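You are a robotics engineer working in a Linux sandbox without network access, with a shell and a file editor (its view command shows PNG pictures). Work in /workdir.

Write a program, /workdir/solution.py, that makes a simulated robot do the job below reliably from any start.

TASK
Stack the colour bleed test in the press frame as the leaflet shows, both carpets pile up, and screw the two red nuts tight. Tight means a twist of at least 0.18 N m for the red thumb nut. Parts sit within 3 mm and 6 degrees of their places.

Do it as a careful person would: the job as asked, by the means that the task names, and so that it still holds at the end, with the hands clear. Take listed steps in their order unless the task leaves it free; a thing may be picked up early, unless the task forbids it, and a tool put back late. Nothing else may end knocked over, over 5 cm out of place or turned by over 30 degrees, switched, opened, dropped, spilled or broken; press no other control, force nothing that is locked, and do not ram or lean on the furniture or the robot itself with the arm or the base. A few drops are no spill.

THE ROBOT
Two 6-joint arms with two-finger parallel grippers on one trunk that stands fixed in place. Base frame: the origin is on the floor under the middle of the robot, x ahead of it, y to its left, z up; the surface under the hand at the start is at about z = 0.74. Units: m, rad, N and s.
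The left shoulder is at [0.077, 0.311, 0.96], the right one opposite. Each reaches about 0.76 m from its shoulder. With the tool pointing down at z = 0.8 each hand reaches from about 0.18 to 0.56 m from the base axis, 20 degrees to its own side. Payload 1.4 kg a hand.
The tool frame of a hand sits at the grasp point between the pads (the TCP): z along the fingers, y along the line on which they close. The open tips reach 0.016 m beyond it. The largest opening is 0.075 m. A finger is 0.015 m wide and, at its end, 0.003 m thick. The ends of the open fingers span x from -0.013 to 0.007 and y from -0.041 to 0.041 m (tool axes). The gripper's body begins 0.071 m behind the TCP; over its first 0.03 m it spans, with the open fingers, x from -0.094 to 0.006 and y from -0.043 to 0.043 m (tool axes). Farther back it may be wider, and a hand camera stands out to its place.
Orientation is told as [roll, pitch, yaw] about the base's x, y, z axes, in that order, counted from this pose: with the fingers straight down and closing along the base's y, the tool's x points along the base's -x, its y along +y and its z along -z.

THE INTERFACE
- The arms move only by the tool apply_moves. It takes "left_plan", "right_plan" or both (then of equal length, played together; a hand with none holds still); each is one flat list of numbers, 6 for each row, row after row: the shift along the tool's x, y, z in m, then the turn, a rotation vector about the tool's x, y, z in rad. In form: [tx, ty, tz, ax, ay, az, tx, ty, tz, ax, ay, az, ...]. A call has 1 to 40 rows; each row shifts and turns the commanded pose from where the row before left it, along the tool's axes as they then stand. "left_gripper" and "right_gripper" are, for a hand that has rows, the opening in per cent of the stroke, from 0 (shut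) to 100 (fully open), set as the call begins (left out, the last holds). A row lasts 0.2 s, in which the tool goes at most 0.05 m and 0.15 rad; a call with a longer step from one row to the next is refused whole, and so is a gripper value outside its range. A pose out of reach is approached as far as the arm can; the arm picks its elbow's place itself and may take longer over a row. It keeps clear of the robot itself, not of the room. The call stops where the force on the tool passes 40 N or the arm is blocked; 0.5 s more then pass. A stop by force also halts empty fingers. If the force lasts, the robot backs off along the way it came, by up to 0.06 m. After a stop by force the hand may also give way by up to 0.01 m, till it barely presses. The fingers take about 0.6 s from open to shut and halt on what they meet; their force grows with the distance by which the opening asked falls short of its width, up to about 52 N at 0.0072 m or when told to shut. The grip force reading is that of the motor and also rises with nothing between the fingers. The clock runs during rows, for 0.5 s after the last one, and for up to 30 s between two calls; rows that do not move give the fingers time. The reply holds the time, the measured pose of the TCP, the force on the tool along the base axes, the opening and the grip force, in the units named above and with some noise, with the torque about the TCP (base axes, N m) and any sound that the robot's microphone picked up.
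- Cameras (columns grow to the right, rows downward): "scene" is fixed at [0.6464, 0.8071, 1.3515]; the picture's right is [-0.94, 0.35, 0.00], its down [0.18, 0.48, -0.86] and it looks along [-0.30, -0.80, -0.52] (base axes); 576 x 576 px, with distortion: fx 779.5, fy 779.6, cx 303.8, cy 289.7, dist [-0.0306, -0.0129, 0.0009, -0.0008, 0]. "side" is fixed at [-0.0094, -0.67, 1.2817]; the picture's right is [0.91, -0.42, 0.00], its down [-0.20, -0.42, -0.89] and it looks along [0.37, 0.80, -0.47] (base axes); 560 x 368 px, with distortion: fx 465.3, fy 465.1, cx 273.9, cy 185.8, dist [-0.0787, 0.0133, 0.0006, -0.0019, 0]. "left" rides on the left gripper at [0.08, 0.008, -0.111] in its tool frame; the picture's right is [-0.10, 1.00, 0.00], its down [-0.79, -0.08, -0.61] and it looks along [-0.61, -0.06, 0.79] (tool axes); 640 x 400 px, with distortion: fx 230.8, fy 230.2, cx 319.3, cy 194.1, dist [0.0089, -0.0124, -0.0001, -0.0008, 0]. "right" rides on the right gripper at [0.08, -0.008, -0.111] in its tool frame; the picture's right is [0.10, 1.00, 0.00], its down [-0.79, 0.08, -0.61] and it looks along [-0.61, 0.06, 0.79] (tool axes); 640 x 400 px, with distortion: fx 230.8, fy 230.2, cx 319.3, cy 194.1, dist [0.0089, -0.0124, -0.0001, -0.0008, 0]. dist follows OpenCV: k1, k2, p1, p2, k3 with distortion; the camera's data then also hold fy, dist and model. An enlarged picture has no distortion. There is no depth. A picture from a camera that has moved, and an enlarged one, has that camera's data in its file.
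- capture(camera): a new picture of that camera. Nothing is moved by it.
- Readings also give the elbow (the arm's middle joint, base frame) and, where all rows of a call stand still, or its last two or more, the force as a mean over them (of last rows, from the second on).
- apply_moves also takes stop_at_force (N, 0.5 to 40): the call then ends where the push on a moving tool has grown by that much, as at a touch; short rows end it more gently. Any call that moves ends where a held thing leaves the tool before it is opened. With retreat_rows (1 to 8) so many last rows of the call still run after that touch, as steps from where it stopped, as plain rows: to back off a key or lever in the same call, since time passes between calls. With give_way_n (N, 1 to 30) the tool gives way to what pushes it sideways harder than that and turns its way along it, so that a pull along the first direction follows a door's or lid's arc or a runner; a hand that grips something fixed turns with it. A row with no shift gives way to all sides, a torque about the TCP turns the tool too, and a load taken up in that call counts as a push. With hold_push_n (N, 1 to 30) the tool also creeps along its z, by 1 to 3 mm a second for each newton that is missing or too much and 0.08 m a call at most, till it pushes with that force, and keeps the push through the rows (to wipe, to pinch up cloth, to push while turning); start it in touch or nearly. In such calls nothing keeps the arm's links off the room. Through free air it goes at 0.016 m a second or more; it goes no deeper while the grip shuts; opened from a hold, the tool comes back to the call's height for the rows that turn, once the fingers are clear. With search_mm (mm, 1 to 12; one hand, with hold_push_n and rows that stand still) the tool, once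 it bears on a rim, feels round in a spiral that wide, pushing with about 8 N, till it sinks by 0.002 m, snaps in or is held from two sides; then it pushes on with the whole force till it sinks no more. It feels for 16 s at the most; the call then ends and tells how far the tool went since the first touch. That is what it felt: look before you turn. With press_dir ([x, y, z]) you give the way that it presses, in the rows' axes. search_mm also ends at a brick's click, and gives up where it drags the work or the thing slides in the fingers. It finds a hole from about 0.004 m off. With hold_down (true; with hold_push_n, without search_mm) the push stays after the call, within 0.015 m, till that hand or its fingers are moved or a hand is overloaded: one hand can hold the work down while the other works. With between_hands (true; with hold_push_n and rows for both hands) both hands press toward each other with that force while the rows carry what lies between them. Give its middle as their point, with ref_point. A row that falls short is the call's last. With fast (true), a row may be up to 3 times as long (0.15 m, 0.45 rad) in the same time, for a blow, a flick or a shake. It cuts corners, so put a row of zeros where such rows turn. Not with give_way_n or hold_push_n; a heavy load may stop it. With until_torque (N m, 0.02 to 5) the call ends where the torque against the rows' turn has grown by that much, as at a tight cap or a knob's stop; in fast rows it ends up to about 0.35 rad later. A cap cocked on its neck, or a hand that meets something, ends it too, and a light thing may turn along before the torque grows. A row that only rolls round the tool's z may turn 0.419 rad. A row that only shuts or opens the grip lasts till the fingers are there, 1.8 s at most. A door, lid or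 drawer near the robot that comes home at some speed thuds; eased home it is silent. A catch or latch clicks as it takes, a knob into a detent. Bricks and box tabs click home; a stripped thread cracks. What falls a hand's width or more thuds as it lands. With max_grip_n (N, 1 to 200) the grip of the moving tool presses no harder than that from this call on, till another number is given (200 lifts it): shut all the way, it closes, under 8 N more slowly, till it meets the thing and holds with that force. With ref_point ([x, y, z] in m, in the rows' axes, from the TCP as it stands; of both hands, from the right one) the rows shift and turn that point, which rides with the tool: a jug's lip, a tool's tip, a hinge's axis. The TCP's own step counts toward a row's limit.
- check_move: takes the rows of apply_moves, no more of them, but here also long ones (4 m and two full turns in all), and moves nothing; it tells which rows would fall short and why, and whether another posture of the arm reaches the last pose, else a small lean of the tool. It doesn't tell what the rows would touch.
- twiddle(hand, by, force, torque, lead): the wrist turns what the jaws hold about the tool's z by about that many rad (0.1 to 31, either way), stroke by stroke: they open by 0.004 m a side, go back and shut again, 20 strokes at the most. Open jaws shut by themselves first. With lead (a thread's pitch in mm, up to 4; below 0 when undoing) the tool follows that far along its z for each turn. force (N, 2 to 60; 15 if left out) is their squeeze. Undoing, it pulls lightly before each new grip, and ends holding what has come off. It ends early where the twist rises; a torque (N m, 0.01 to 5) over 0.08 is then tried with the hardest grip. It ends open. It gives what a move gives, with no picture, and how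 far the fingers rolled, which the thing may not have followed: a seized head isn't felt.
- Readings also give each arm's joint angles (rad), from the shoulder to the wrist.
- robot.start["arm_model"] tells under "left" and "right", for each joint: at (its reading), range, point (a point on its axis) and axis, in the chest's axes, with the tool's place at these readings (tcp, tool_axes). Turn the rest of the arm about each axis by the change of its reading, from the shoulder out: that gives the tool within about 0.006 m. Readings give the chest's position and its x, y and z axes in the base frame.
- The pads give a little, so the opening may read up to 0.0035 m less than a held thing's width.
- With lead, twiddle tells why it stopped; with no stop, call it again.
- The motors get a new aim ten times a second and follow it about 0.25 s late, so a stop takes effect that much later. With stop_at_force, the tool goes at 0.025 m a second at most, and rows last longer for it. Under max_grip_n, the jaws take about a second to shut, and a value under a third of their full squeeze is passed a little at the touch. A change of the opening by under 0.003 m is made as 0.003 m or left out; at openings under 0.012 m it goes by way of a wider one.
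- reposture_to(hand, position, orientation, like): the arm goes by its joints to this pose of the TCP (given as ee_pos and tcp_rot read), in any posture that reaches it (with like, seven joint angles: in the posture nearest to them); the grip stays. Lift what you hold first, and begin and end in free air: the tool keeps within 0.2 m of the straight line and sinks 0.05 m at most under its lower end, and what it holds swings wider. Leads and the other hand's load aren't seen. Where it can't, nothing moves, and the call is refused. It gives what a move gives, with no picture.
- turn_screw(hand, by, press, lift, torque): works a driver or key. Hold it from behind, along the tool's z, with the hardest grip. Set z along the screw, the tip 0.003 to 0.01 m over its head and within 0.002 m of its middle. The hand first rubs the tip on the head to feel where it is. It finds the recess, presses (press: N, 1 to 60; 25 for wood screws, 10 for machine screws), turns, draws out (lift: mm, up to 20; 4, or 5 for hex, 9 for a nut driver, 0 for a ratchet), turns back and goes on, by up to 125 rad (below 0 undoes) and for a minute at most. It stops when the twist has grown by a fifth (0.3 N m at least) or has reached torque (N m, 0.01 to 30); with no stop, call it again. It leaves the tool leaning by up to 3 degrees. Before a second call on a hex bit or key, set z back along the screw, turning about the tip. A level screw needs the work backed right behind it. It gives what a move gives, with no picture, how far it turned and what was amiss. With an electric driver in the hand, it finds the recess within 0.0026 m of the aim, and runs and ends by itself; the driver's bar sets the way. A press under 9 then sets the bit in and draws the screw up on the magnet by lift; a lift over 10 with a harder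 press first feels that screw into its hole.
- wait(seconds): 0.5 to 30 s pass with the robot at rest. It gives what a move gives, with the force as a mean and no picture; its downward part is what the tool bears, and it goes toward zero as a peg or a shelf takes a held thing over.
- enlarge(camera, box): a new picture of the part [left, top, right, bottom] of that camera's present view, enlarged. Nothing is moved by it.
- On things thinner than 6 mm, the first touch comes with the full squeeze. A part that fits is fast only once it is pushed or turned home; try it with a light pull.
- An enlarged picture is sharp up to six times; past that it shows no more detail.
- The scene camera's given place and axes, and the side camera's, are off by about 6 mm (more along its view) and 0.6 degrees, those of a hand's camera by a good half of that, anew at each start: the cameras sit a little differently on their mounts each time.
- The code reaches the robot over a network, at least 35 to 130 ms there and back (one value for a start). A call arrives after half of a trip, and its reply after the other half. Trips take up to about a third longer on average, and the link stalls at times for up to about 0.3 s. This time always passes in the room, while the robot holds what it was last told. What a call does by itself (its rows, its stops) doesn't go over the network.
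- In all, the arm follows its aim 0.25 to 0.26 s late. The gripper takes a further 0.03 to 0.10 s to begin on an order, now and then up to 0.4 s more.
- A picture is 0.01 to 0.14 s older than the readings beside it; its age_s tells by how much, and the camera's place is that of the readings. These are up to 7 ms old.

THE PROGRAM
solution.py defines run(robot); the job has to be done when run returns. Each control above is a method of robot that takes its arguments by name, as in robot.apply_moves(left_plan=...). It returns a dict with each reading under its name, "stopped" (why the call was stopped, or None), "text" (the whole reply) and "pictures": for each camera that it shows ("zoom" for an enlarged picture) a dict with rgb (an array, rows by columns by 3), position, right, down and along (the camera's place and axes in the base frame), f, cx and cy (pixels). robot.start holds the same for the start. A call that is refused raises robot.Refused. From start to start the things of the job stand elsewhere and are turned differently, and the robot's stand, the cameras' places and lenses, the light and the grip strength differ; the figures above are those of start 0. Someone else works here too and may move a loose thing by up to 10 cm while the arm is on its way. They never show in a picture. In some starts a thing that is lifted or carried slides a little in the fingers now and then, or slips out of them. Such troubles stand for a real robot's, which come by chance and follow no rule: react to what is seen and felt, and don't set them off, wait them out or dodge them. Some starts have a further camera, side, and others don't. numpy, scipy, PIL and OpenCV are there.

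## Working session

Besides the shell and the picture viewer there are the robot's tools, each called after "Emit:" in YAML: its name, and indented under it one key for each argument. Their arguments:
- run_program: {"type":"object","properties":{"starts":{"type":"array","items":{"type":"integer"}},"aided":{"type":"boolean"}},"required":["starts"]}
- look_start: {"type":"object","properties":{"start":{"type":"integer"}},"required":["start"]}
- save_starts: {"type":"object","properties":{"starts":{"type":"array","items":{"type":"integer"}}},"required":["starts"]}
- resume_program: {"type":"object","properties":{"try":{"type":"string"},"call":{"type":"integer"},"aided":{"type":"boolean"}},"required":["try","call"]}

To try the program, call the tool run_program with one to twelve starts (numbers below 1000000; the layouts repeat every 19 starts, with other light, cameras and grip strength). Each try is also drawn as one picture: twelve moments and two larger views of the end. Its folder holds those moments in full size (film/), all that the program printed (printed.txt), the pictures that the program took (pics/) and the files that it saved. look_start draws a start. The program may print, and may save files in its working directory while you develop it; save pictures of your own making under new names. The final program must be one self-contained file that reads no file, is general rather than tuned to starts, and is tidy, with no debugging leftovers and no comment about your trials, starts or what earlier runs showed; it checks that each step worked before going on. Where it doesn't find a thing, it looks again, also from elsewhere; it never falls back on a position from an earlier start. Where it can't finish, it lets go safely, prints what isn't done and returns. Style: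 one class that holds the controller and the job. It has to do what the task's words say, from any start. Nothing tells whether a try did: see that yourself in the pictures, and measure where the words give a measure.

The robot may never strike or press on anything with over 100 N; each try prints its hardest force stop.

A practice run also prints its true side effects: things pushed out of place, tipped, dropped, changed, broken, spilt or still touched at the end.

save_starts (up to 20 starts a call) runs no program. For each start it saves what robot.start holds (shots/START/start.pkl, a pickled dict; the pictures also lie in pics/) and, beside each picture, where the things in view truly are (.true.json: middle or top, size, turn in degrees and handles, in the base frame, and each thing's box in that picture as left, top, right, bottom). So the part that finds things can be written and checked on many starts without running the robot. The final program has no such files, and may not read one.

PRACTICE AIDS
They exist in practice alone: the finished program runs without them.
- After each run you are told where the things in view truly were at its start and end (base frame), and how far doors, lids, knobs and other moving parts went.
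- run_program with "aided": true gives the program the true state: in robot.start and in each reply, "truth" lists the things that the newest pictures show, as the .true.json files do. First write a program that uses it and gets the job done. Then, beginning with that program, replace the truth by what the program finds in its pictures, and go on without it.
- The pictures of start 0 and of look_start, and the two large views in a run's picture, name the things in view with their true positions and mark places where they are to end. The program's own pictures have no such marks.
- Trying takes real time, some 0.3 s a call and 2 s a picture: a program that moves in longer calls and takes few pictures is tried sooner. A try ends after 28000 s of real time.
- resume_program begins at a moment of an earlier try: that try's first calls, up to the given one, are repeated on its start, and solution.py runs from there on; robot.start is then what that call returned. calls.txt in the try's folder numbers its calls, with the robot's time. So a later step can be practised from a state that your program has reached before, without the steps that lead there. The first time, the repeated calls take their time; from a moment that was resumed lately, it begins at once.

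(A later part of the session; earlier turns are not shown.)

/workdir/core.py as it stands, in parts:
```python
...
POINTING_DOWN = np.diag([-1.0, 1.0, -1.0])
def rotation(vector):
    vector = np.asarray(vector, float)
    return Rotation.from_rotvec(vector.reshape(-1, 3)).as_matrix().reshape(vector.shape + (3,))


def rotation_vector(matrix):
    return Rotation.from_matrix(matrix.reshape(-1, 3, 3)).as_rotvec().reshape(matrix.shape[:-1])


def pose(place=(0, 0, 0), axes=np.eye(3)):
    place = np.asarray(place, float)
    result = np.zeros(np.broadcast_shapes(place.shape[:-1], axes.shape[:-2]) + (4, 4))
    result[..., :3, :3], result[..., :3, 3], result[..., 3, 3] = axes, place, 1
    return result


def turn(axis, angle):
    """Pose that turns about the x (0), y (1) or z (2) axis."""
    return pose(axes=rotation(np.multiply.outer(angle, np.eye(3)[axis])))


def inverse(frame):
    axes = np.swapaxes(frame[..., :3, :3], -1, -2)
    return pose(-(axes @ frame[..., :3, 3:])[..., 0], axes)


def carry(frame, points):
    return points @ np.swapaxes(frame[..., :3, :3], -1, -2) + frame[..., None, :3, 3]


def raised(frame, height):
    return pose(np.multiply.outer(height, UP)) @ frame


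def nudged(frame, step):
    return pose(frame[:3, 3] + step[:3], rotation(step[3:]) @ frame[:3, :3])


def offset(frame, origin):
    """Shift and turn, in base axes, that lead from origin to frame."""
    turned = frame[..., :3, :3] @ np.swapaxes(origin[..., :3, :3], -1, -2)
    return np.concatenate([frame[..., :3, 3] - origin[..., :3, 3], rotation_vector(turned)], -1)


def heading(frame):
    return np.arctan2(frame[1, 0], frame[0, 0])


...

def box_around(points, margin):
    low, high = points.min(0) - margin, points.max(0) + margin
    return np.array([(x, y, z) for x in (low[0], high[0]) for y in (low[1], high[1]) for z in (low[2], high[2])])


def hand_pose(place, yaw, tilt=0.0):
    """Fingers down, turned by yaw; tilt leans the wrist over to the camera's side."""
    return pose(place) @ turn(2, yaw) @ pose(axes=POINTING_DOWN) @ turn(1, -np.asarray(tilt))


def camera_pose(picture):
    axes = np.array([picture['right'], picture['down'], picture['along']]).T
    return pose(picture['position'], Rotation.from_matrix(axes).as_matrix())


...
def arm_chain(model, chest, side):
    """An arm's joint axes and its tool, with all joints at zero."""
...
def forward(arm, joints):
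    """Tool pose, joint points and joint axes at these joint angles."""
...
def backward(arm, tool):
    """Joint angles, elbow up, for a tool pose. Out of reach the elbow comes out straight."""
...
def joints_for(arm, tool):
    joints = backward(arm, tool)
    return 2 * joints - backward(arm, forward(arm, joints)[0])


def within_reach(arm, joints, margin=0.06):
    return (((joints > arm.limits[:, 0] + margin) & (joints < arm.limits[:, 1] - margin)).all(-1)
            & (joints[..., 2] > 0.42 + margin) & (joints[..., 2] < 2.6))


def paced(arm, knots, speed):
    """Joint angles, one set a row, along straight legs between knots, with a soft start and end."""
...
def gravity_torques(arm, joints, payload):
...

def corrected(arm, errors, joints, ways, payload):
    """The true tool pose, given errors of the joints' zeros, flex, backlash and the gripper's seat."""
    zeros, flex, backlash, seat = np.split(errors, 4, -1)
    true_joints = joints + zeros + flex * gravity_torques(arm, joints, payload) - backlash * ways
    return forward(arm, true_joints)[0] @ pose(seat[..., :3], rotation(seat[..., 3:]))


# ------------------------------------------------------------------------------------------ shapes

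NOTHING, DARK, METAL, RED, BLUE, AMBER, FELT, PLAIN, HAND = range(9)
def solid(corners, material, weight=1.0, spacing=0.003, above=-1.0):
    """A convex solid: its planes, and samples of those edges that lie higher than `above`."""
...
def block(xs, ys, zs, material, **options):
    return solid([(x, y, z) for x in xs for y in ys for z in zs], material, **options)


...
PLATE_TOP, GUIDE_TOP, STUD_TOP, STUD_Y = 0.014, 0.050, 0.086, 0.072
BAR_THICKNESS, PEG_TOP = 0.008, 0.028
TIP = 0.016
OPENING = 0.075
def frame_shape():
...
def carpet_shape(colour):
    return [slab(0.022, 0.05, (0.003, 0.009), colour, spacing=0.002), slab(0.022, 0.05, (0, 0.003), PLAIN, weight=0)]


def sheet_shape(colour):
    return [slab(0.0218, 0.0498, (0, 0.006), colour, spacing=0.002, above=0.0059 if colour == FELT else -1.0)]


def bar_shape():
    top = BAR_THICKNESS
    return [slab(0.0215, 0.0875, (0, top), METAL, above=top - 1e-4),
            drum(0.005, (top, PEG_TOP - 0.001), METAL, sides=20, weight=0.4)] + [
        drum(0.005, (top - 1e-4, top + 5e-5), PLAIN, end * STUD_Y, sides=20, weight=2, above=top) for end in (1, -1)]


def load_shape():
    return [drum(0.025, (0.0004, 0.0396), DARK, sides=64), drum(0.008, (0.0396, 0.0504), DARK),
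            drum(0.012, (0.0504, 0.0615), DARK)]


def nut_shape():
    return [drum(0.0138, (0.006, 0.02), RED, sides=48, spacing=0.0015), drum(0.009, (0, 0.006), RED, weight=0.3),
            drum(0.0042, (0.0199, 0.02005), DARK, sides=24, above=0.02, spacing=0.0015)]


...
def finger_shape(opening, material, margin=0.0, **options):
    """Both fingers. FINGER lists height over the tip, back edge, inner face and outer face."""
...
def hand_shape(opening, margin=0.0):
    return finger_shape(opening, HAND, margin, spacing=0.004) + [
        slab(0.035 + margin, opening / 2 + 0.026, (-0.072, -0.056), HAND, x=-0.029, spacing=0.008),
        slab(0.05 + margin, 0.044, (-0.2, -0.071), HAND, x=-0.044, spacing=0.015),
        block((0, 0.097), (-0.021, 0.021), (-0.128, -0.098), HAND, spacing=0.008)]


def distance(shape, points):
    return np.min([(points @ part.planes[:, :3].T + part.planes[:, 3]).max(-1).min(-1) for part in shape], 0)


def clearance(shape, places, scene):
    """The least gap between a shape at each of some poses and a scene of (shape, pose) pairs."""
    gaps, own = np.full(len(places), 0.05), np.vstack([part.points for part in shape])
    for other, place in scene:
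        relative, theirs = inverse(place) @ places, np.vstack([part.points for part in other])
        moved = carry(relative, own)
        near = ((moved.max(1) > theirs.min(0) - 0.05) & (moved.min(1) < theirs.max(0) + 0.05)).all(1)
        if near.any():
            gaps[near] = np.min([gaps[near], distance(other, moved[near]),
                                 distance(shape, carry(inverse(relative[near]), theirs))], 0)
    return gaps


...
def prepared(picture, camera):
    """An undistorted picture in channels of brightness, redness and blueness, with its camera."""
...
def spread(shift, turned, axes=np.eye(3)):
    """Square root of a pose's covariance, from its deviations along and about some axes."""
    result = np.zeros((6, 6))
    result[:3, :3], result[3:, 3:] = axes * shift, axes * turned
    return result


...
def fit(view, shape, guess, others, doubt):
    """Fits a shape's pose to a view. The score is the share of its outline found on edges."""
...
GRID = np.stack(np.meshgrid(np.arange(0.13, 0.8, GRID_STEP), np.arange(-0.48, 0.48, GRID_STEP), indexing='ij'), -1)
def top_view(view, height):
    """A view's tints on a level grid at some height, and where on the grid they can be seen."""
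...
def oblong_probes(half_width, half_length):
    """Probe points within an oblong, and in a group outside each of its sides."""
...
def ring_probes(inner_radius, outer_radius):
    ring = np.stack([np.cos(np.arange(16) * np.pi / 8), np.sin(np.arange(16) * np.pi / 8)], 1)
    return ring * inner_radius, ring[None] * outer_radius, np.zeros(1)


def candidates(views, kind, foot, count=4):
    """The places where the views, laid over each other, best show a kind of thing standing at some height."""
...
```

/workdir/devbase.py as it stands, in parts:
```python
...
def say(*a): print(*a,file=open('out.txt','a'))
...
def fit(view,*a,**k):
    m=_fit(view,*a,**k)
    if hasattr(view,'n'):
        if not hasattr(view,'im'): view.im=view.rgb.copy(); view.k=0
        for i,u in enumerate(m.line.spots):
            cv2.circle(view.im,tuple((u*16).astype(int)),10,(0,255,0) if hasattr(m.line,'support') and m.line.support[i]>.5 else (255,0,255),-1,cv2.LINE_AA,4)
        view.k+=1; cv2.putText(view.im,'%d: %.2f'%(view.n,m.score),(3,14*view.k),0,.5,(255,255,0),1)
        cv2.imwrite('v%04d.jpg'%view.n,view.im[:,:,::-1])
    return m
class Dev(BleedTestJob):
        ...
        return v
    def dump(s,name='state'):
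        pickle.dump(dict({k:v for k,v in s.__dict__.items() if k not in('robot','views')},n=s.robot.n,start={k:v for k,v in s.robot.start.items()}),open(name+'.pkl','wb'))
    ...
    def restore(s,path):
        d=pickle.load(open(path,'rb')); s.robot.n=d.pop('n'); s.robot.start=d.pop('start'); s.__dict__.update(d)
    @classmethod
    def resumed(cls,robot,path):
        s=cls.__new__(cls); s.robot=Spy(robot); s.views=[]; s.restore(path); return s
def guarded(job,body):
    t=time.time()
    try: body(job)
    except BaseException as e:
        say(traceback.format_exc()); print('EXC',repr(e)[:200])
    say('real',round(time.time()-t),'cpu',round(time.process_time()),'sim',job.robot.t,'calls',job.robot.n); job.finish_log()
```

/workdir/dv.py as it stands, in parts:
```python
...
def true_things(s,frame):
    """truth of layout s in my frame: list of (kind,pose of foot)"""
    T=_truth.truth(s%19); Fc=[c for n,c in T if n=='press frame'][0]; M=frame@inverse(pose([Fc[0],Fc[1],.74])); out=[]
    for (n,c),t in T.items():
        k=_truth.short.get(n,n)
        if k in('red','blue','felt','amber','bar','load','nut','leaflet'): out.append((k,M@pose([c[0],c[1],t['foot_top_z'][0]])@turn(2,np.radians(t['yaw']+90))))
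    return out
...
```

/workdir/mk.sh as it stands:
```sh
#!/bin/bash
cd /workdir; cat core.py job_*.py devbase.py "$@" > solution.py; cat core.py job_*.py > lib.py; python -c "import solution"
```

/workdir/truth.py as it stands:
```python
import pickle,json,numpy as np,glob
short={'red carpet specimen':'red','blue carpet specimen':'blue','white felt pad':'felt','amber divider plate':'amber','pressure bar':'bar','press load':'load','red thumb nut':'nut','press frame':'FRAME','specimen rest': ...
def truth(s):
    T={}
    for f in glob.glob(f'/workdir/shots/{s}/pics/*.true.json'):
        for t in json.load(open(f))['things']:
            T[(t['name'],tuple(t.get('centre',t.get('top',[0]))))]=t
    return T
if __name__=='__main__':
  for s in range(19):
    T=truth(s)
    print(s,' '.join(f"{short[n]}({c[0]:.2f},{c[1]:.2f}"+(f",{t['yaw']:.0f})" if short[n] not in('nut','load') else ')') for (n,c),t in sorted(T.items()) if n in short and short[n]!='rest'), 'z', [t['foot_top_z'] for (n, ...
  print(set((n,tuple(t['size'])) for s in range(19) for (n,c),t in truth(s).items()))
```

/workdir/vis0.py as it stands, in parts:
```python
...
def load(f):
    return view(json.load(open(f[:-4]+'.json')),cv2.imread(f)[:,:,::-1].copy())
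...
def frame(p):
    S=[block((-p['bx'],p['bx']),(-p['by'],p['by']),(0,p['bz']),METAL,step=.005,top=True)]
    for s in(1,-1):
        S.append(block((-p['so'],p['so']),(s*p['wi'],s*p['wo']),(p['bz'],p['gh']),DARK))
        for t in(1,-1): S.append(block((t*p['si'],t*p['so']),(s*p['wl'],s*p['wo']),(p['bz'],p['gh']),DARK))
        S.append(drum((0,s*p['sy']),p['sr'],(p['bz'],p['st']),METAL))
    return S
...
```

View /workdir/view/a.png

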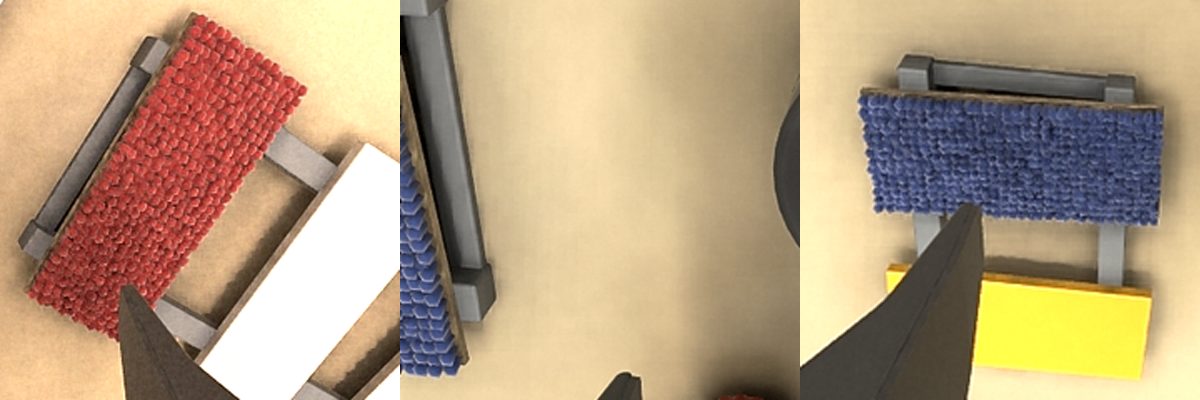

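```bash
cd /workdir && cp core.py old/core_1.py && cp job_a.py old/job_a_1.py && python - <<'E'
s=open('core.py').read()
a=s.index('def corrected('); b=s.index('# ------------------------------------------------------------------------------------------ shapes')
s=s[:a]+'''MIDDLE_POSTURE = np.array([0.4, 0.7, 1.3, 0.8, 1.5, 0.0])


def corrected(arm, errors, joints, ways, payload):
    """The true tool pose, given the joints' zeros, gains, flex and backlash, and the gripper's and arm's seats."""
    zeros, gains, flex, backlash, seat, foot = np.split(errors, 6, -1)
    true_joints = (joints + zeros + gains * (joints - MIDDLE_POSTURE) + flex * gravity_torques(arm, joints, payload)
                   - backlash * ways)
    foot = pose(arm.points[0] + foot[..., :3], rotation(foot[..., 3:])) @ pose(-arm.points[0])
    return foot @ forward(arm, true_joints)[0] @ pose(seat[..., :3], rotation(seat[..., 3:]))


'''+s[b:]
s=s.replace('''def box_around(''','''def levelled(frame, height):
    return pose([*frame[:2, 3], height]) @ turn(2, heading(frame))


def points_of(shape):
    return np.vstack([part.points for part in shape])


def box_around(''')
s=s.replace("gaps, own = np.full(len(places), 0.05), np.vstack([part.points for part in shape])","gaps, own = np.full(len(places), 0.05), points_of(shape)")
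s=s.replace("relative, theirs = inverse(place) @ places, np.vstack([part.points for part in other])","relative, theirs = inverse(place) @ places, points_of(other)")
open('core.py','w').write(s)
E
cat > job_a.py <<'E'


# --------------------------------------------------------------------------------------------- job

TABLE = 0.74
REST_TOP = 0.012
JOINT_STIFFNESS = np.array([80.0, 80, 80, 40, 20, 20])
ARM_ERRORS = np.r_[[0] * 12, [0, 0.001, 0, 0.015, 0.025, 0], [0.002, 0.001, 0, 0, 0.001, 0], [0] * 9, [0, -0.008, 0]]
ARM_DOUBT = np.r_[[0.03, 0.02, 0.025, 0.04, 0.03, 0.05], [0.007] * 6, [0, 0.002, 0.004, 0.015, 0.015, 0.005],
                  [0.001] * 6, [0.001] * 3, [0.006] * 3, [0.002] * 3, [0.007, 0.007, 0]]
FRAME_DOUBT = np.array([0.05, 0.05, 0.002, 0, 0, 0.2])
FRAME_VIEWS = [(0, 0, 0, 0.17), (40, 15, 0, 0.16), (20, 25, 0.7, 0.18), (-10, 10, -0.8, 0.18), (-45, -10, 0, 0.14),
               (-45, 35, 0, 0.16), (-90, 5, 0.6, 0.17), (-90, 30, 0, 0.17), (-90, 15, 0, 0.13)]
TABLE_VIEWS = [(0.42, 0.20, 0.96, 0, 10), (0.37, 0.02, 0.95, -70, 15), (0.33, 0.24, 0.95, -90, 5), (0.30, 0.18, 0.94, 0, -8)]
HOVER = 0.045


def kind(name, shape, colour, latitude, top, probes, **more):
    return SimpleNamespace(name=name, shape=shape, colour=np.array([colour, latitude]), top=top, probes=probes, **more)


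PAD = dict(probes=oblong_probes(0.022, 0.05), width=0.044, grip_foot=-0.001, grip_force=14, mass=0.0, symmetry=2,
           grip_yaws=np.radians([90, 270]), grip_shifts=np.arange(-3, 4) * 0.008, feet=(REST_TOP, 0))
ROUND = dict(grip_yaws=np.arange(24) * np.pi / 12, grip_shifts=np.zeros(1), feet=(0,))
FRAME = kind('press frame', frame_shape(), (-0.3, -0.06, 0.16), (1.1, 0.07, 0.055), 0.014, oblong_probes(0.042, 0.09))
LEAFLET = kind('leaflet', [solid([(x, y, z) for x, z in ((0, 0), (0.193, 0.265), (0.193, 0)) for y in (-0.6, 0.6)], PLAIN,
                                 spacing=0.05)], (0.25, -0.06, 0.12), (0.4, 0.07, 0.05), 0.0,
               (np.array([(x, y) for x in (0.003, 0.009) for y in np.linspace(-0.18, 0.18, 13)]),
                np.array([[(-0.005, y) for y in np.linspace(-0.18, 0.18, 13)]]), np.radians(np.arange(-24, 25, 1.5))))
RED_CARPET = kind('red carpet', carpet_shape(RED), (-0.8, 0.55, 0.16), (0.45, 0.2, 0.09), 0.01, **PAD)
BLUE_CARPET = kind('blue carpet', carpet_shape(BLUE), (-0.7, -0.17, 0.53), (0.5, 0.12, 0.16), 0.01, **PAD)
FELT_PAD = kind('white felt', sheet_shape(FELT), (0.3, -0.06, 0.125), (0.3, 0.07, 0.045), 0.006, **PAD)
AMBER_PLATE = kind('amber plate', sheet_shape(AMBER), (-0.12, 0.17, -0.85), (0.45, 0.15, 0.3), 0.006, **PAD)
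BAR = kind('pressure bar', bar_shape(), (0.15, -0.07, 0.17), (0.45, 0.07, 0.06), BAR_THICKNESS, oblong_probes(0.022, 0.088),
           width=0.01, grip_foot=BAR_THICKNESS + 0.003, grip_force=40, mass=0.17, symmetry=2, **ROUND)
LOAD = kind('press load', load_shape(), (-0.95, -0.06, 0.16), (0.4, 0.09, 0.1), 0.04, ring_probes(0.018, 0.034),
            width=0.05, grip_foot=0.012, grip_force=200, mass=0.65, symmetry=24, **ROUND)
NUT = kind('thumb nut', nut_shape(), (-0.4, 0.78, 0.04), (0.45, 0.28, 0.1), 0.02, ring_probes(0.009, 0.021),
           width=0.028, grip_foot=0.004, grip_force=20, mass=0.0, symmetry=24, **ROUND)
PARTS = [RED_CARPET, FELT_PAD, AMBER_PLATE, BLUE_CARPET, FELT_PAD, BAR, LOAD, NUT, NUT]
RAILS = [block((-0.04, 0.04), (end * 0.03, end * 0.04), (0, REST_TOP), PLAIN, spacing=0.01) for end in (1, -1)]


class Trouble(Exception):
    """A step did not work out."""


class BleedTestJob:
    def __init__(self, robot):
        self.robot, self.reading = robot, robot.start
        self.hands = [self.new_hand('left', 1), self.new_hand('right', -1)]
        self.frame = self.frame_guess = None
        self.things = [SimpleNamespace(kind=part, pose=None, seat=None) for part in PARTS]
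        self.table = ([block((0, 1), (-1, 1), (TABLE - 0.2, TABLE), PLAIN, spacing=1)], np.eye(4))
        self.trunk = ([block((-0.1, 0.175), (-0.41, 0.41), (0.805, 0.873), HAND, spacing=0.01)], np.eye(4))
        self.furniture = []

    def new_hand(self, name, side):
        start = self.robot.start
        hand = SimpleNamespace(
            name=name, side=side, arm=arm_chain(start['arm_model'][name], start['chest position'], side),
            errors=ARM_ERRORS, sightings=[], ways=np.zeros(6), payload=0.0, held=None, grip=None, opening=OPENING)
        hand.command = hand.goal = self.read_pose(hand)
        hand.joints = joints_for(hand.arm, hand.command)
        hand.mount = hand.stated_mount = inverse(hand.command) @ camera_pose(start['pictures'][name])
        return hand

    # ----------------------------------------------------------------------------- the arms' true poses

    def read_pose(self, hand):
        axes = Rotation.from_euler('xyz', self.reading[hand.name + '_tcp_rot']).as_matrix() @ POINTING_DOWN
        return pose(self.reading[hand.name + '_ee_pos'], axes)

    def note_pose(self, hand, read):
        """Takes over a pose read from the motors, and tells how far the tool has moved."""
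        before, hand.joints = hand.joints, joints_for(hand.arm, read)
        hand.ways = np.clip(hand.ways + (hand.joints - before) / 0.002, -1, 1)
        return np.linalg.norm(read[:3, 3] - forward(hand.arm, before)[0][:3, 3])

    def tool(self, hand, joints=None):
        """Where the tool truly is at these joint readings, or at the present ones."""
        return corrected(hand.arm, hand.errors, hand.joints if joints is None else joints, hand.ways, hand.payload)

    def aim(self, hand, tool):
        """The joint readings that put the tool truly at this pose."""
        joints = wanted = backward(hand.arm, tool)
        for _ in range(4):
            joints = joints + wanted - backward(hand.arm, self.tool(hand, joints))
        return joints

    def calibrate(self):
        """Fits both arms' errors and the frame's pose to all sightings of the frame."""
        doubt, count = np.r_[FRAME_DOUBT, ARM_DOUBT, ARM_DOUBT], len(ARM_DOUBT)
        expected = np.r_[np.zeros(6), ARM_ERRORS, ARM_ERRORS]

        def misfits(errors):
            frames = pose(self.frame_guess[:3, 3] + errors[:, :3], rotation(errors[:, 3:6]) @ self.frame_guess[:3, :3])
            parts = []
            for i, hand in enumerate(self.hands):
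                if hand.sightings:
                    joints, ways, seen, whitening = map(np.array, zip(*hand.sightings))
                    own = errors[:, None, 6 + i * count:6 + (i + 1) * count]
                    found = corrected(hand.arm, own, joints, ways, 0.0) @ hand.mount @ seen
                    parts.append((whitening @ offset(found, frames[:, None])[..., None])[..., 0])
            return np.concatenate(parts, 1)

        scaled = np.r_[offset(self.frame, self.frame_guess), self.hands[0].errors, self.hands[1].errors]
        scaled = (scaled - expected) / np.maximum(doubt, 1e-9)
        for round_ in range(4):
            values = misfits(expected + (scaled + 1e-3 * np.eye(len(doubt) + 1, len(doubt), -1)) * doubt)
            trust = 1 / np.sqrt(1 + (round_ > 1) * (values[0] ** 2).sum(1, keepdims=True) / 25)
            slopes = ((values[1:] - values[0]) * trust).reshape(len(doubt), -1) / 1e-3
            scaled -= np.linalg.solve(slopes @ slopes.T + np.eye(len(doubt)), slopes @ (values[0] * trust).ravel() + scaled)
        frame_step, self.hands[0].errors, self.hands[1].errors = np.split(expected + scaled * doubt, [6, 6 + count])
        self.frame = nudged(self.frame_guess, frame_step)

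    # ------------------------------------------------------------------------------------------ moving

    def note(self, hand, reading):
        self.reading, hand.opening = reading, reading[hand.name + '_gripper_width']
        return self.note_pose(hand, self.read_pose(hand))

    def send(self, hand, commands, opening=None, **options):
        """Leads the commanded pose through these poses. Tells whether the call ran to its end."""
        steps = inverse(np.concatenate([hand.command[None], commands[:-1]])) @ commands
        options[hand.name + '_plan'] = np.c_[steps[:, :3, 3], rotation_vector(steps[:, :3, :3])].ravel().tolist()
        if opening is not None:
            options[hand.name + '_gripper'] = float(np.clip(100 * opening / OPENING, 0, 100))
        self.note(hand, self.robot.apply_moves(**options))
        finished = not self.reading['stopped'] and 'out of reach' not in self.reading['text']
        hand.command = commands[-1] if finished else self.read_pose(hand)
        return finished

    def squeeze(self, hand, opening, **options):
        self.send(hand, hand.command[None], opening, **options)

    def follow(self, hand, path, speed=0.03, **options):
        """Moves through a list of joint readings, allowing for the sag under the payload."""
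        path = np.atleast_2d(path)
        sag = (gravity_torques(hand.arm, path, hand.payload) - gravity_torques(hand.arm, path, 0.0)) / JOINT_STIFFNESS
        knots = np.vstack([joints_for(hand.arm, hand.command), path - sag])
        commands = forward(hand.arm, paced(hand.arm, knots, speed))[0]
        hand.goal = self.tool(hand, path[-1])
        return all(self.send(hand, rows, **options) for rows in np.array_split(commands, 1 + len(commands) // 40))

    def step(self, hand, goal, gain=0.8, speed=0.01, **options):
        """Moves straight to a near goal, making up for a share of the lag behind the last goal."""
        change = offset(goal, hand.goal) + gain * offset(hand.goal, self.tool(hand))
        joints = joints_for(hand.arm, hand.command)
        end = joints + self.aim(hand, nudged(self.tool(hand), change)) - hand.joints
        hand.goal = goal
        return self.send(hand, forward(hand.arm, paced(hand.arm, np.array([joints, end]), speed))[0], **options)

    def settle(self, hand, goal, tolerance=0.001, tries=4):
        """Corrects until the tool stands at the goal (height counts half), and tells whether it does."""
        for attempt in range(tries + 1):
            error = offset(goal, self.tool(hand)) * [1, 1, 0.5, 0.04, 0.04, 0.05]
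            if np.linalg.norm(error) < tolerance:
                return True
            if attempt == tries or not self.step(hand, goal, gain=1.0):
                return False

    # ------------------------------------------------------------------------------------------ seeing

    def snap(self, hand, points=None):
        """A picture from the hand's camera at rest, enlarged on some points if they are given."""
        for _ in range(4):
            if self.note(hand, self.robot.wait(seconds=0.5)) < 0.0008:
                break
        if points is None:
            picture = self.robot.capture(camera=hand.name)['pictures'][hand.name]
        else:
            lens = self.robot.start['pictures'][hand.name]
            local = carry(inverse(self.tool(hand) @ hand.mount), points)
            spots = local[:, :2] / np.maximum(local[:, 2:], 0.02) * lens['f'] + [lens['cx'], lens['cy']]
            size = np.array(lens['rgb'].shape[1::-1])
            low, high = np.clip(spots.min(0) - 8, 0, size), np.clip(spots.max(0) + 8, 0, size)
            half = size * max(((high - low) / size).max(), 0.2) / 2
            middle = np.clip((low + high) / 2, half, size - half)
            box = np.r_[middle - half, middle + half].round().astype(int).tolist()
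            picture = self.robot.enlarge(camera=hand.name, box=box)['pictures']['zoom']
        self.note_pose(hand, camera_pose(picture) @ inverse(hand.stated_mount))
        return prepared(picture, self.tool(hand) @ hand.mount)

    def close_up(self, hand, shape, place, margin):
        return self.snap(hand, carry(place, box_around(points_of(shape), margin)))

    def overview(self, hand):
        """A whole picture, ready to be searched for things."""
        view = self.snap(hand)
        view.blinds = [(hand_shape(hand.opening, 0.004), self.tool(hand)), self.trunk]
        tints, seen = top_view(view, TABLE)
        bare = seen & (abs(GRID[..., 0] - 0.39) < 0.11) & (abs(GRID[..., 1]) < 0.33)
        view.table = np.median(tints[bare if bare.sum() > 500 else seen], 0)
        return view

    def place_of(self, thing):
        for hand in self.hands:
            if hand.held is thing:
                return self.tool(hand) @ hand.grip
        return thing.pose if thing.seat is None else self.frame @ thing.seat

    def parts(self, without=None):
        """Shapes and poses of the frame and of all parts whose places are known."""
        listed = [(FRAME, FRAME.shape, self.frame)] + [(t, t.kind.shape, self.place_of(t)) for t in self.things]
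        return [(shape, place) for item, shape, place in listed if item is not without and place is not None]

    def blinds(self, hand, without):
        """All that can hide a thing from the hand's camera."""
        return self.parts(without) + [self.trunk, (hand_shape(hand.opening, 0.0015), self.tool(hand))]

    def sight_fingers(self, hand):
        """Where the fingers lie from where the camera's mount puts them, in tool axes."""
        shape = finger_shape(hand.opening, DARK, spacing=0.0015, above=-0.04)
        view = self.snap(hand, carry(self.tool(hand), box_around(np.vstack([part.edges[:, :3] for part in shape]), 0.004)))
        found = fit(view, shape, self.tool(hand), [], spread([0.003] * 3, [0.003] * 3))
        return (inverse(self.tool(hand)) @ found.pose)[:3, 3]

    # ------------------------------------------------------------------------------------- first looks

    def park(self, hand):
        self.follow(hand, self.aim(hand, hand_pose((0.24, 0.40 * hand.side, 0.98), 0.3 * hand.side)))

    def station(self, hand, place, yaw, tilt, sight=(0, 0, 0)):
        """Goes where a line of sight from the tool meets a place, leaning over further if the reach needs it."""
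        for more in range(0, 31, 5):
            turned = hand_pose(place, np.radians(yaw) * hand.side, np.radians(tilt + more))
            away = turned[:3, :3] @ [sight[0], sight[1] * hand.side, 1]
            joints = self.aim(hand, pose(away * sight[2] / away[2]) @ turned)
            if within_reach(hand.arm, joints):
                return self.follow(hand, joints)
        return False

    def tour(self, hand):
        """Yields views of the table from several places."""
        for x, y, z, yaw, tilt in TABLE_VIEWS:
            if self.station(hand, (x, y * hand.side, z), yaw, tilt):
                yield self.overview(hand)

    def find_frame(self, hand):
        for view in self.tour(hand):
            fits = [fit(view, FRAME.shape, place, view.blinds, spread([0.012] * 3, [0.04, 0.04, 0.08]))
                    for _, place in candidates([view], FRAME, TABLE)]
            best = max(fits, key=lambda found: found.score, default=None)
            if best and best.score > 0.7:
                return best.pose
        raise Trouble(f'the {hand.name} camera did not find the press frame')

    def learn_arm(self, hand):
        """Looks at the frame from several sides, to calibrate the arm and its camera."""
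        fingers, expected = [], self.find_frame(hand)
        if self.frame is None:
            self.frame = self.frame_guess = levelled(expected, TABLE)
        if abs(offset(expected, self.frame)[5]) > np.pi / 2:
            expected = expected @ turn(2, np.pi)
        for yaw, tilt, aside, height in FRAME_VIEWS:
            if not self.station(hand, [*expected[:2, 3], TABLE], yaw, tilt, (0.3, aside, height)):
                continue
            wide = 1 / (1 + len(hand.sightings)) ** 0.6
            view = self.close_up(hand, FRAME.shape, expected, 0.02 * wide)
            found = fit(view, FRAME.shape, expected, self.blinds(hand, FRAME), spread([0.012 * wide] * 3, [0.04 * wide] * 3))
            if found.score > 0.7:
                covariance = np.linalg.inv(found.information + np.eye(6)) + np.diag([0.0003 ** 2] * 3 + [0.002 ** 2] * 3)
                hand.sightings.append((hand.joints, hand.ways, inverse(view.camera) @ found.pose,
                                       np.linalg.inv(np.linalg.cholesky(covariance))))
                self.calibrate()
                expected = self.frame
            if len(fingers) < 3:
                fingers.append(self.sight_fingers(hand))
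        if len(hand.sightings) < 4:
            raise Trouble(f'the {hand.name} camera could not make out the press frame')
        hand.mount = pose(-np.median(fingers, 0)) @ hand.mount
        self.calibrate()

    def survey(self):
        """Calibrates the arms, and notes where the parts, their rests and the leaflet stand."""
        views = []
        for hand in self.hands:
            self.park(hand)
        for hand in self.hands:
            self.learn_arm(hand)
            views += self.tour(hand)
            self.park(hand)
        self.furniture = [(LEAFLET.shape, place) for _, place in candidates(views, LEAFLET, TABLE, 1)]
        for thing in self.things:
            thing.pose = next(iter(self.likely_places(thing, views, thing.kind.feet[:1])), None)
            if thing.pose is not None and thing.kind.feet[0] == REST_TOP:
                self.furniture.append((RAILS, raised(thing.pose, -REST_TOP)))

    def likely_places(self, thing, views, feet):
        """Places that look like the thing and are taken neither by another part nor by the leaflet."""
        found = sorted((item for foot in feet for item in candidates(views, thing.kind, TABLE + foot)), key=lambda item: -item[0])
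        taken = self.parts(thing) + [item for item in self.furniture if item[0] is not RAILS]
        return [place for _, place in found
                if all(distance(shape, carry(inverse(other), raised(place, 0.003)[None, :3, 3])) > 0.005 for shape, other in taken)]
E
cat > job_b.py <<'E'

    # ---------------------------------------------------------------------------------------- planning

    def obstacles(self, without=None):
        return self.parts(without) + self.furniture + [self.table, self.trunk]

    def strain(self, hand, tools, opening, thing, heights):
        """How awkward each tool pose is for reach and for room; infinite where it cannot be taken."""
        flat = tools.reshape(-1, 4, 4)
        joints = self.aim(hand, np.stack([raised(flat, height) for height in heights]))
        able = within_reach(hand.arm, joints, 0.03).all(0)
        slack = np.minimum(joints - hand.arm.limits[:, 0], hand.arm.limits[:, 1] - joints).min(-1)
        slack = np.minimum(slack, joints[..., 2] - 0.42).min(0)
        shape, scene, gaps = hand_shape(opening), self.obstacles(thing), np.zeros(len(flat))
        if able.any():
            gaps[able] = np.minimum(clearance(shape[:4], raised(flat[able], 0.01), scene), clearance(shape[4:], flat[able], scene))
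        cost = 0.06 / np.clip(slack, 0.01, 0.4) + 0.006 / np.clip(gaps, 0.001, 0.015)
        return np.where(able & (gaps > 0.001), cost, np.inf).reshape(tools.shape[:-2])

    def plan(self, thing, target, entry):
        """The easiest hand and grasp that take a thing from its place to the target, or None."""
        part, plans = thing.kind, []
        yaws, tilts, shifts = np.meshgrid(part.grip_yaws, np.radians(np.arange(-20, 46, 5)), part.grip_shifts, indexing='ij')
        tips = np.maximum(0.006 * np.sin(tilts), -0.004 * np.sin(tilts))
        grasps = turn(2, yaws) @ hand_pose(np.stack([shifts, 0 * shifts, part.grip_foot + tips], -1), 0.0, tilts) @ pose((-0.001, 0, -TIP))
        habit = (tilts - 0.3) ** 2 + (shifts / 0.03) ** 2
        for hand in self.hands:
            taking = habit + self.strain(hand, self.place_of(thing) @ grasps, min(part.width + 0.02, OPENING), thing, (0, HOVER))
            leaving = self.strain(hand, target @ grasps, part.width + 0.012, thing, (0, entry + 0.025))
            for k in range(part.symmetry):
                cost = taking + np.roll(leaving, -k * len(grasps) // part.symmetry, 0)
                best = np.unravel_index(cost.argmin(), cost.shape)
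                plans.append(SimpleNamespace(cost=cost[best], hand=hand, grasp=grasps[best], spin=turn(2, 2 * np.pi * k / part.symmetry)))
        best = min(plans, key=lambda plan: plan.cost)
        return best if np.isfinite(best.cost) else None

    def travel(self, hand, goal, speed=0.03):
        """Goes to a pose in free air, over the lowest arch that keeps the hand and what it holds clear."""
        other = self.hands[hand is self.hands[0]]
        if other.side * self.tool(other)[1, 3] < 0.35:
            self.park(other)
        ends, scene, routes = np.array([self.tool(hand), goal]), self.obstacles(hand.held), []
        for rise in np.arange(0, 0.17, 0.02):
            tops = raised(ends, np.maximum(0, ends[:, 2, 3].min() + rise - ends[:, 2, 3]))
            knots = np.clip(self.aim(hand, np.array([ends[0], *tops, goal])), *(hand.arm.limits + [0.02, -0.02]).T)
            tools = self.tool(hand, paced(hand.arm, knots, 0.012))
            gaps = clearance(hand_shape(hand.opening), tools, scene)
            if hand.held:
                gaps = np.minimum(gaps, clearance(hand.held.kind.shape, tools @ hand.grip, scene))
            away = np.linalg.norm(tools[:, None, :2, 3] - ends[:, :2, 3], axis=2)
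            wanted = np.minimum(0.022, (gaps[[0, -1]] - 0.003 + 0.25 * away).min(1))
            routes.append((min(0, (gaps - wanted).min()), -rise, knots))
            if routes[-1][0] == 0:
                break
        return self.follow(hand, max(routes, key=lambda route: route[:2])[2][1:], speed)
E
cat > t18.py <<'E'
from dv import *
import truth
K=dict(red=RED_CARPET,blue=BLUE_CARPET,felt=FELT_PAD,amber=AMBER_PLATE,bar=BAR,load=LOAD,nut=NUT)
def world(s):
    st=pickle.load(open(f'shots/{s}/start.pkl','rb')); j=BleedTestJob(SimpleNamespace(start=st))
    c=[c for n,c in truth.truth(s) if n=='press frame'][0]; j.frame=pose([c[0],c[1],TABLE]); T=true_things(s,j.frame)
    j.furniture=[(LEAFLET.shape,p) for n,p in T if n=='leaflet']
    for t in j.things:
        for i,(n,p) in enumerate(T):
            if K.get(n) is t.kind: t.pose=p; T.pop(i); break
        if t.pose is not None and t.kind.feet[0]: j.furniture.append((RAILS,raised(t.pose,-REST_TOP)))
    return j
if __name__=='__main__':
  for s in map(int,sys.argv[1:]):
    j=world(s); z=PLATE_TOP; out=[]; t0=time.time()
    for i,t in enumerate(j.things):
        seat=pose((0,0,z)) if i<7 else pose((0,STUD_Y*(15-2*i),STUD_TOP-.002)); entry=[GUIDE_TOP-z]*5+[STUD_TOP-z,.02,0,0]
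        if t.pose is None: out.append('?')
        else:
            p=j.plan(t,j.frame@seat,entry[i])
            if p is None: out.append(t.kind.name[-4:]+':NONE')
            else:
                g=t.pose@p.grasp; out.append('%s:%s %.1f y%d t%d'%(t.kind.name[-4:],p.hand.name[0],p.cost,np.degrees(np.arctan2(-g[1,0],-g[0,0])),np.degrees(np.arcsin(-g[2,0]))))
        t.seat=seat if i<7 else pose((0,STUD_Y*(15-2*i),.06)); z+=t.kind.top*(i<6)
    print(s,' | '.join(out),round(time.time()-t0))
E
cat core.py job_*.py > lib.py; python t18.py 0 1 2 3 4 5 6 7 8 9 > /tmp/a.txt & python t18.py 10 11 12 13 14 15 16 17 18 > /tmp/b.txt; wait; cat /tmp/a.txt /tmp/b.txt
```

```text
0 rpet:l 1.3 y-81 t19 | felt:l 1.4 y-80 t10 | late:r 1.4 y84 t5 | rpet:r 1.4 y88 t5 | felt:l 1.4 y-85 t10 |  bar:r 1.7 y-26 t-19 | load:l 1.4 y-147 t45 |  nut:l 1.2 y31 t10 |  nut:l 1.1 y-75 t19 12
1 rpet:l 1.4 y-83 t24 | felt:l 1.4 y-82 t24 | late:r 1.9 y90 t25 | rpet:r 1.5 y95 t15 | felt:l 1.5 y-87 t24 |  bar:r 1.1 y43 t14 | load:r 1.1 y40 t14 |  nut:r 1.1 y-34 t25 |  nut:r 1.1 y-58 t19 8
2 rpet:l 1.4 y-93 t29 | felt:l 1.5 y-92 t35 | late:r 1.5 y-70 t14 | rpet:r 1.5 y-66 t5 | felt:NONE |  bar:r 1.1 y25 t14 | load:r 1.4 y82 t45 |  nut:r 1.1 y89 t19 |  nut:r 1.1 y101 t19 8
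3 rpet:l 1.3 y-99 t19 | felt:l 1.4 y-98 t19 | late:r 1.5 y-81 t5 | rpet:r 1.4 y102 t5 | felt:l 1.4 y-103 t19 |  bar:r 1.1 y4 t14 | load:l 1.2 y-138 t29 |  nut:l 1.1 y-96 t19 |  nut:r 1.1 y-4 t25 14
4 rpet:l 1.3 y70 t19 | felt:l 1.4 y70 t10 | late:r 1.4 y100 t5 | rpet:r 1.4 y104 t5 | felt:l 1.4 y65 t10 |  bar:l 1.7 y53 t-19 | load:l 1.1 y-129 t15 |  nut:l 1.1 y-53 t20 |  nut:r 1.1 y20 t10 15
5 rpet:r 5.8 y83 t9 | felt:l 1.4 y-95 t10 | late:r 1.4 y95 t5 | rpet:r 1.4 y98 t5 | felt:l 1.4 y-100 t10 |  bar:r 1.2 y82 t10 | load:r 1.1 y-86 t14 |  nut:l 1.1 y-49 t19 |  nut:r 1.1 y-41 t20 12
6 rpet:l 1.4 y-73 t5 | felt:l 1.4 y-72 t10 | late:r 1.5 y110 t14 | rpet:l 1.5 y-65 t14 | felt:l 1.4 y-77 t10 |  bar:r 1.3 y145 t40 | load:l 1.1 y-18 t15 |  nut:l 1.1 y59 t19 |  nut:l 1.1 y-83 t19 11
7 rpet:l 1.3 y-78 t19 | felt:l 1.4 y-77 t14 | late:r 2.4 y-58 t40 | rpet:r 1.5 y-54 t24 | felt:l 1.4 y-82 t14 |  bar:l 1.1 y-37 t14 | load:l 1.1 y-108 t19 |  nut:l 1.1 y-21 t19 |  nut:r 1.1 y98 t19 8
8 rpet:l 1.3 y-100 t19 | felt:l 1.4 y-99 t14 | late:r 1.5 y62 t25 | rpet:r 1.5 y66 t25 | felt:l 1.4 y75 t9 |  bar:l 1.1 y-53 t15 | load:l 1.1 y-32 t25 |  nut:r 1.2 y99 t29 |  nut:r 1.2 y26 t29 7
9 rpet:l 1.4 y-61 t10 | felt:l 1.4 y-60 t10 | late:r 1.5 y97 t14 | rpet:l 1.5 y-79 t15 | felt:l 1.4 y-65 t10 |  bar:l 1.1 y-95 t14 | load:l 1.1 y-133 t15 |  nut:l 1.1 y-66 t19 |  nut:r 1.1 y13 t19 9
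10 rpet:l 1.3 y-76 t19 | felt:l 1.4 y-75 t10 | late:r 1.4 y87 t5 | rpet:r 1.4 y90 t5 | felt:l 1.4 y-80 t14 |  bar:r 1.1 y79 t14 | load:r 1.1 y104 t14 |  nut:l 1.1 y-97 t19 |  nut:r 1.1 y76 t19 10
11 rpet:l 1.3 y-55 t19 | felt:l 1.4 y-54 t9 | late:r 1.5 y70 t14 | rpet:r 1.5 y74 t15 | felt:l 1.4 y-59 t9 |  bar:l 1.1 y-95 t15 | load:r 1.1 y35 t20 |  nut:l 1.1 y-106 t25 |  nut:l 1.1 y36 t19 9
12 rpet:r 2.4 y126 t35 | felt:l 1.4 y-52 t10 | late:r 1.4 y97 t5 | rpet:r 1.4 y101 t5 | felt:l 1.4 y-57 t10 |  bar:l 2.0 y0 t-20 | load:r 1.1 y-62 t14 |  nut:l 1.1 y-46 t19 |  nut:r 3.4 y-5 t-20 13
13 rpet:l 1.4 y-66 t25 | felt:l 1.4 y-65 t25 | late:r 1.5 y-83 t14 | rpet:r 1.5 y-79 t15 | felt:l 1.4 y-70 t24 |  bar:r 1.1 y61 t14 | load:r 1.1 y118 t14 |  nut:r 1.2 y37 t29 |  nut:r 1.1 y83 t19 7
14 rpet:l 1.3 y-53 t19 | felt:l 1.4 y-52 t19 | late:r 1.4 y88 t5 | rpet:r 1.4 y91 t5 | felt:l 1.4 y-57 t19 |  bar:r 1.1 y-48 t14 | load:r 1.4 y58 t-14 |  nut:r 1.1 y53 t19 |  nut:r 1.1 y-79 t19 11
15 rpet:l 1.6 y-87 t34 | felt:l 1.7 y-86 t40 | late:r 1.6 y81 t29 | rpet:r 1.5 y86 t29 | felt:l 1.7 y-91 t40 |  bar:r 1.1 y22 t24 | load:r 1.1 y50 t24 |  nut:l 1.1 y-13 t19 |  nut:r 1.1 y5 t20 7
16 rpet:l 1.3 y-94 t19 | felt:l 1.4 y-93 t9 | late:r 1.4 y83 t5 | rpet:r 1.4 y88 t5 | felt:l 1.4 y-98 t9 |  bar:r 2.0 y-43 t-19 | load:r 1.1 y-46 t14 |  nut:l 1.1 y-93 t19 |  nut:r 1.1 y-86 t19 11
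17 rpet:l 1.3 y-61 t19 | felt:l 1.4 y-60 t10 | late:r 1.4 y95 t5 | rpet:r 1.4 y98 t5 | felt:l 1.4 y-65 t10 |  bar:l 1.1 y-114 t14 | load:l 1.1 y3 t14 |  nut:l 1.1 y-46 t19 |  nut:r 1.1 y40 t19 9
18 rpet:l 1.3 y-68 t19 | felt:l 1.4 y-67 t10 | late:r 1.5 y-73 t5 | rpet:r 1.4 y110 t5 | felt:l 1.4 y-72 t10 |  bar:l 1.1 y-89 t14 | load:l 1.1 y-87 t14 |  nut:r 1.1 y17 t14 |  nut:l 1.1 y-64 t19 13
```

```bash
cd /workdir && python - <<'E'
s=open('job_a.py').read()
s=s.replace("HOVER = 0.045\n","")
s=s.replace('''    return SimpleNamespace(name=name, shape=shape, colour=np.array([colour, latitude]), top=top, probes=probes, **more)''','''    return SimpleNamespace(name=name, shape=shape, colour=np.array([colour, latitude]), top=top, probes=probes,
                           hover=points_of(shape)[:, 2].max() + 0.03, **more)''')
open('job_a.py','w').write(s)
s=open('job_b.py').read()
s=s.replace("(0, HOVER)","(0, part.hover)")
s=s.replace("def travel(self, hand, goal, speed=0.03):","def travel(self, hand, goal, **options):").replace("[2][1:], speed)","[2][1:], **options)")
open('job_b.py','w').write(s)
E
cat > job_c.py <<'E'

    # ---------------------------------------------------------------------------------------- handling

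    def locate(self, hand, thing, shift, turned):
        """Looks for a lying thing near its noted place, and notes its pose where it is found."""
        view = self.close_up(hand, thing.kind.shape, thing.pose, 2 * shift)
        found = fit(view, thing.kind.shape, thing.pose, self.blinds(hand, thing), spread([shift, shift, 0.002], [0.012, 0.012, turned]))
        if found.score > 0.6:
            thing.pose = found.pose
        return found.score > 0.6

    def sight_held(self, hand, view):
        """Measures how the held thing sits in the fingers."""
        tool, thing = self.tool(hand), hand.held
        found = fit(view, thing.kind.shape, tool @ hand.grip, self.blinds(hand, thing),
                    spread([0.002, 0.0007, 0.002], [0.012, 0.04, 0.012], tool[:3, :3]))
        if found.score > 0.55:
            hand.grip = inverse(tool) @ found.pose
        return found.score > 0.55

    def sight_frame(self, hand, view, shift):
        found = fit(view, FRAME.shape, self.frame, self.blinds(hand, FRAME), spread([shift] * 3, [3 * shift] * 3))
        if found.score > 0.55:
            self.frame = found.pose
        return found.score > 0.55

    def watch(self, hand, shift=0.002):
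        """Measures the held thing and the frame in one picture, so that the arm's errors drop out."""
        view = self.close_up(hand, FRAME.shape, self.frame, 0.004)
        if not self.sight_held(hand, view):
            raise Trouble(f'the {hand.held.kind.name} is not seen in the fingers')
        if not self.sight_frame(hand, view, shift):
            raise Trouble('the press frame is not seen in its place')

    def pick(self, thing, plan):
        hand, part = plan.hand, thing.kind
        self.travel(hand, raised(thing.pose @ plan.grasp, part.hover), opening=part.width + 0.02)
        if not self.locate(hand, thing, 0.005, 0.06):
            raise Trouble(f'the {part.name} is not where it was')
        self.step(hand, raised(thing.pose @ plan.grasp, part.hover - 0.02))
        if not self.locate(hand, thing, 0.002, 0.02):
            raise Trouble(f'the {part.name} is not where it was')
        goal = thing.pose @ plan.grasp
        self.step(hand, raised(goal, 0.006))
        self.step(hand, goal)
        self.settle(hand, goal, 0.0015, 2)
        self.squeeze(hand, 0, max_grip_n=part.grip_force)
        if abs(hand.opening + 0.001 - part.width) > 0.004:
            raise Trouble(f'the fingers did not close on the {part.name}')
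        hand.held, hand.grip, hand.payload = thing, inverse(self.tool(hand)) @ thing.pose, part.mass
        hand.grip[1, 3] = 0
        self.follow(hand, self.aim(hand, raised(goal, 0.03)), 0.01)
        if not self.sight_held(hand, self.close_up(hand, part.shape, self.place_of(thing), 0.005)):
            raise Trouble(f'the {part.name} is not seen in the fingers')

    def bring_over(self, hand, seat, entry):
        """Carries the held thing to just above the height at which it enters its seat."""
        def goal(height):
            return raised(self.frame @ seat @ inverse(hand.grip), entry + height)

        self.travel(hand, goal(0.025), speed=0.02)
        self.watch(hand, 0.005)
        self.step(hand, goal(0.014))
        self.step(hand, goal(0.008))
        self.watch(hand)
        self.step(hand, goal(0.005))
        self.settle(hand, goal(0.003), 0.0008)

    def lower(self, hand, seat, entry):
        def goal(height):
            return raised(self.frame @ seat @ inverse(hand.grip), height)

        self.step(hand, goal(max(entry - 0.004, 0)), speed=0.004)
        self.watch(hand)
        if entry > 0.01:
            self.step(hand, goal(0.003), speed=0.006)
        self.step(hand, goal(0), speed=0.004)
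        self.watch(hand)

    def release(self, hand, rise=0.05):
        thing = hand.held
        thing.pose, hand.held, hand.payload = self.place_of(thing), None, 0.0
        self.follow(hand, hand.joints)
        self.squeeze(hand, thing.kind.width + 0.014)
        self.follow(hand, self.aim(hand, raised(self.tool(hand), rise)), 0.012)

    def inspect(self, hand, thing):
        """Measures where a thing lies in the frame."""
        seat = inverse(self.frame) @ thing.pose
        view = self.close_up(hand, FRAME.shape, self.frame, 0.004)
        self.sight_frame(hand, view, 0.003)
        found = fit(view, thing.kind.shape, self.frame @ seat, self.blinds(hand, thing), spread([0.0015] * 3, [0.015] * 3))
        return inverse(self.frame) @ found.pose, found.score
E
python - <<'E'
s=open('/workdir/devbase.py').read()
s=s.replace("""    def dump(s,name='state'):""","""    def step(s,hand,goal,*a,**k):
        r=super().step(hand,goal,*a,**k); say('    step',s.robot.n,'err',(offset(s.tool(hand),goal)*1e3).round(1),'lag',(offset(s.read_pose(hand),hand.command)*1e3).round(1)[:3],'F',s.reading[hand.name+'_force']); return r
    def squeeze(s,hand,*a,**k):
        super().squeeze(hand,*a,**k); say('    squeeze',s.robot.n,hand.opening,s.reading[hand.name+'_grasp_force'])
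    def dump(s,name='state'):""")
s=s.replace("""        view.k+=1;""","""        say('    fit',view.n,NAMES.get(id(a[0]),'?'),'%.2f'%m.score,len(m.line.spots),(offset(m.pose,a[1])*1e3).round(1))
        view.k+=1;""")
s=s.replace("FITS=[]","KINDS=[FRAME,LEAFLET]+PARTS; NAMES={id(k.shape):k.name for k in KINDS}")
s=s.replace("""s.__dict__.update(d)""","""s.__dict__.update(d)
        for t,k in zip(s.things,PARTS): t.kind=k
        s.furniture=[(RAILS if len(a)==2 else LEAFLET.shape,b) for a,b in s.furniture]""")
open('/workdir/devbase.py','w').write(s)
E
cat > e6.py <<'E'
def body(s):
    s.survey(); s.dump('survey'); say('survey done',s.robot.n,s.frame[:3,3],[None if t.pose is None else t.pose[:2,3].round(3).tolist() for t in s.things])
    z=PLATE_TOP
    for i,t in enumerate(s.things[:7]):
        seat=pose((0,0,z)); entry=([GUIDE_TOP-z]*5+[STUD_TOP-z,.02])[i]
        if i==6: seat=s.things[5].seat@pose((0,0,BAR_THICKNESS))
        p=s.plan(t,s.frame@seat,entry); h=p.hand; say('PART',i,t.kind.name,h.name,p.cost)
        s.pick(t,p); seat=seat@p.spin
        s.bring_over(h,seat,entry); s.lower(h,seat,entry); say('  before release',(offset(inverse(s.frame)@s.place_of(t),seat)*1e3).round(1))
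        s.release(h); t.seat,sc=s.inspect(h,t); say('  SEAT',round(sc,2),(offset(t.seat,seat)*1e3).round(1),'call',s.robot.n); s.dump(f'p{i}')
        z+=t.kind.top
def run(robot): guarded(Dev(robot),body)
E
./mk.sh e6.py
```

```text
(no output)
```

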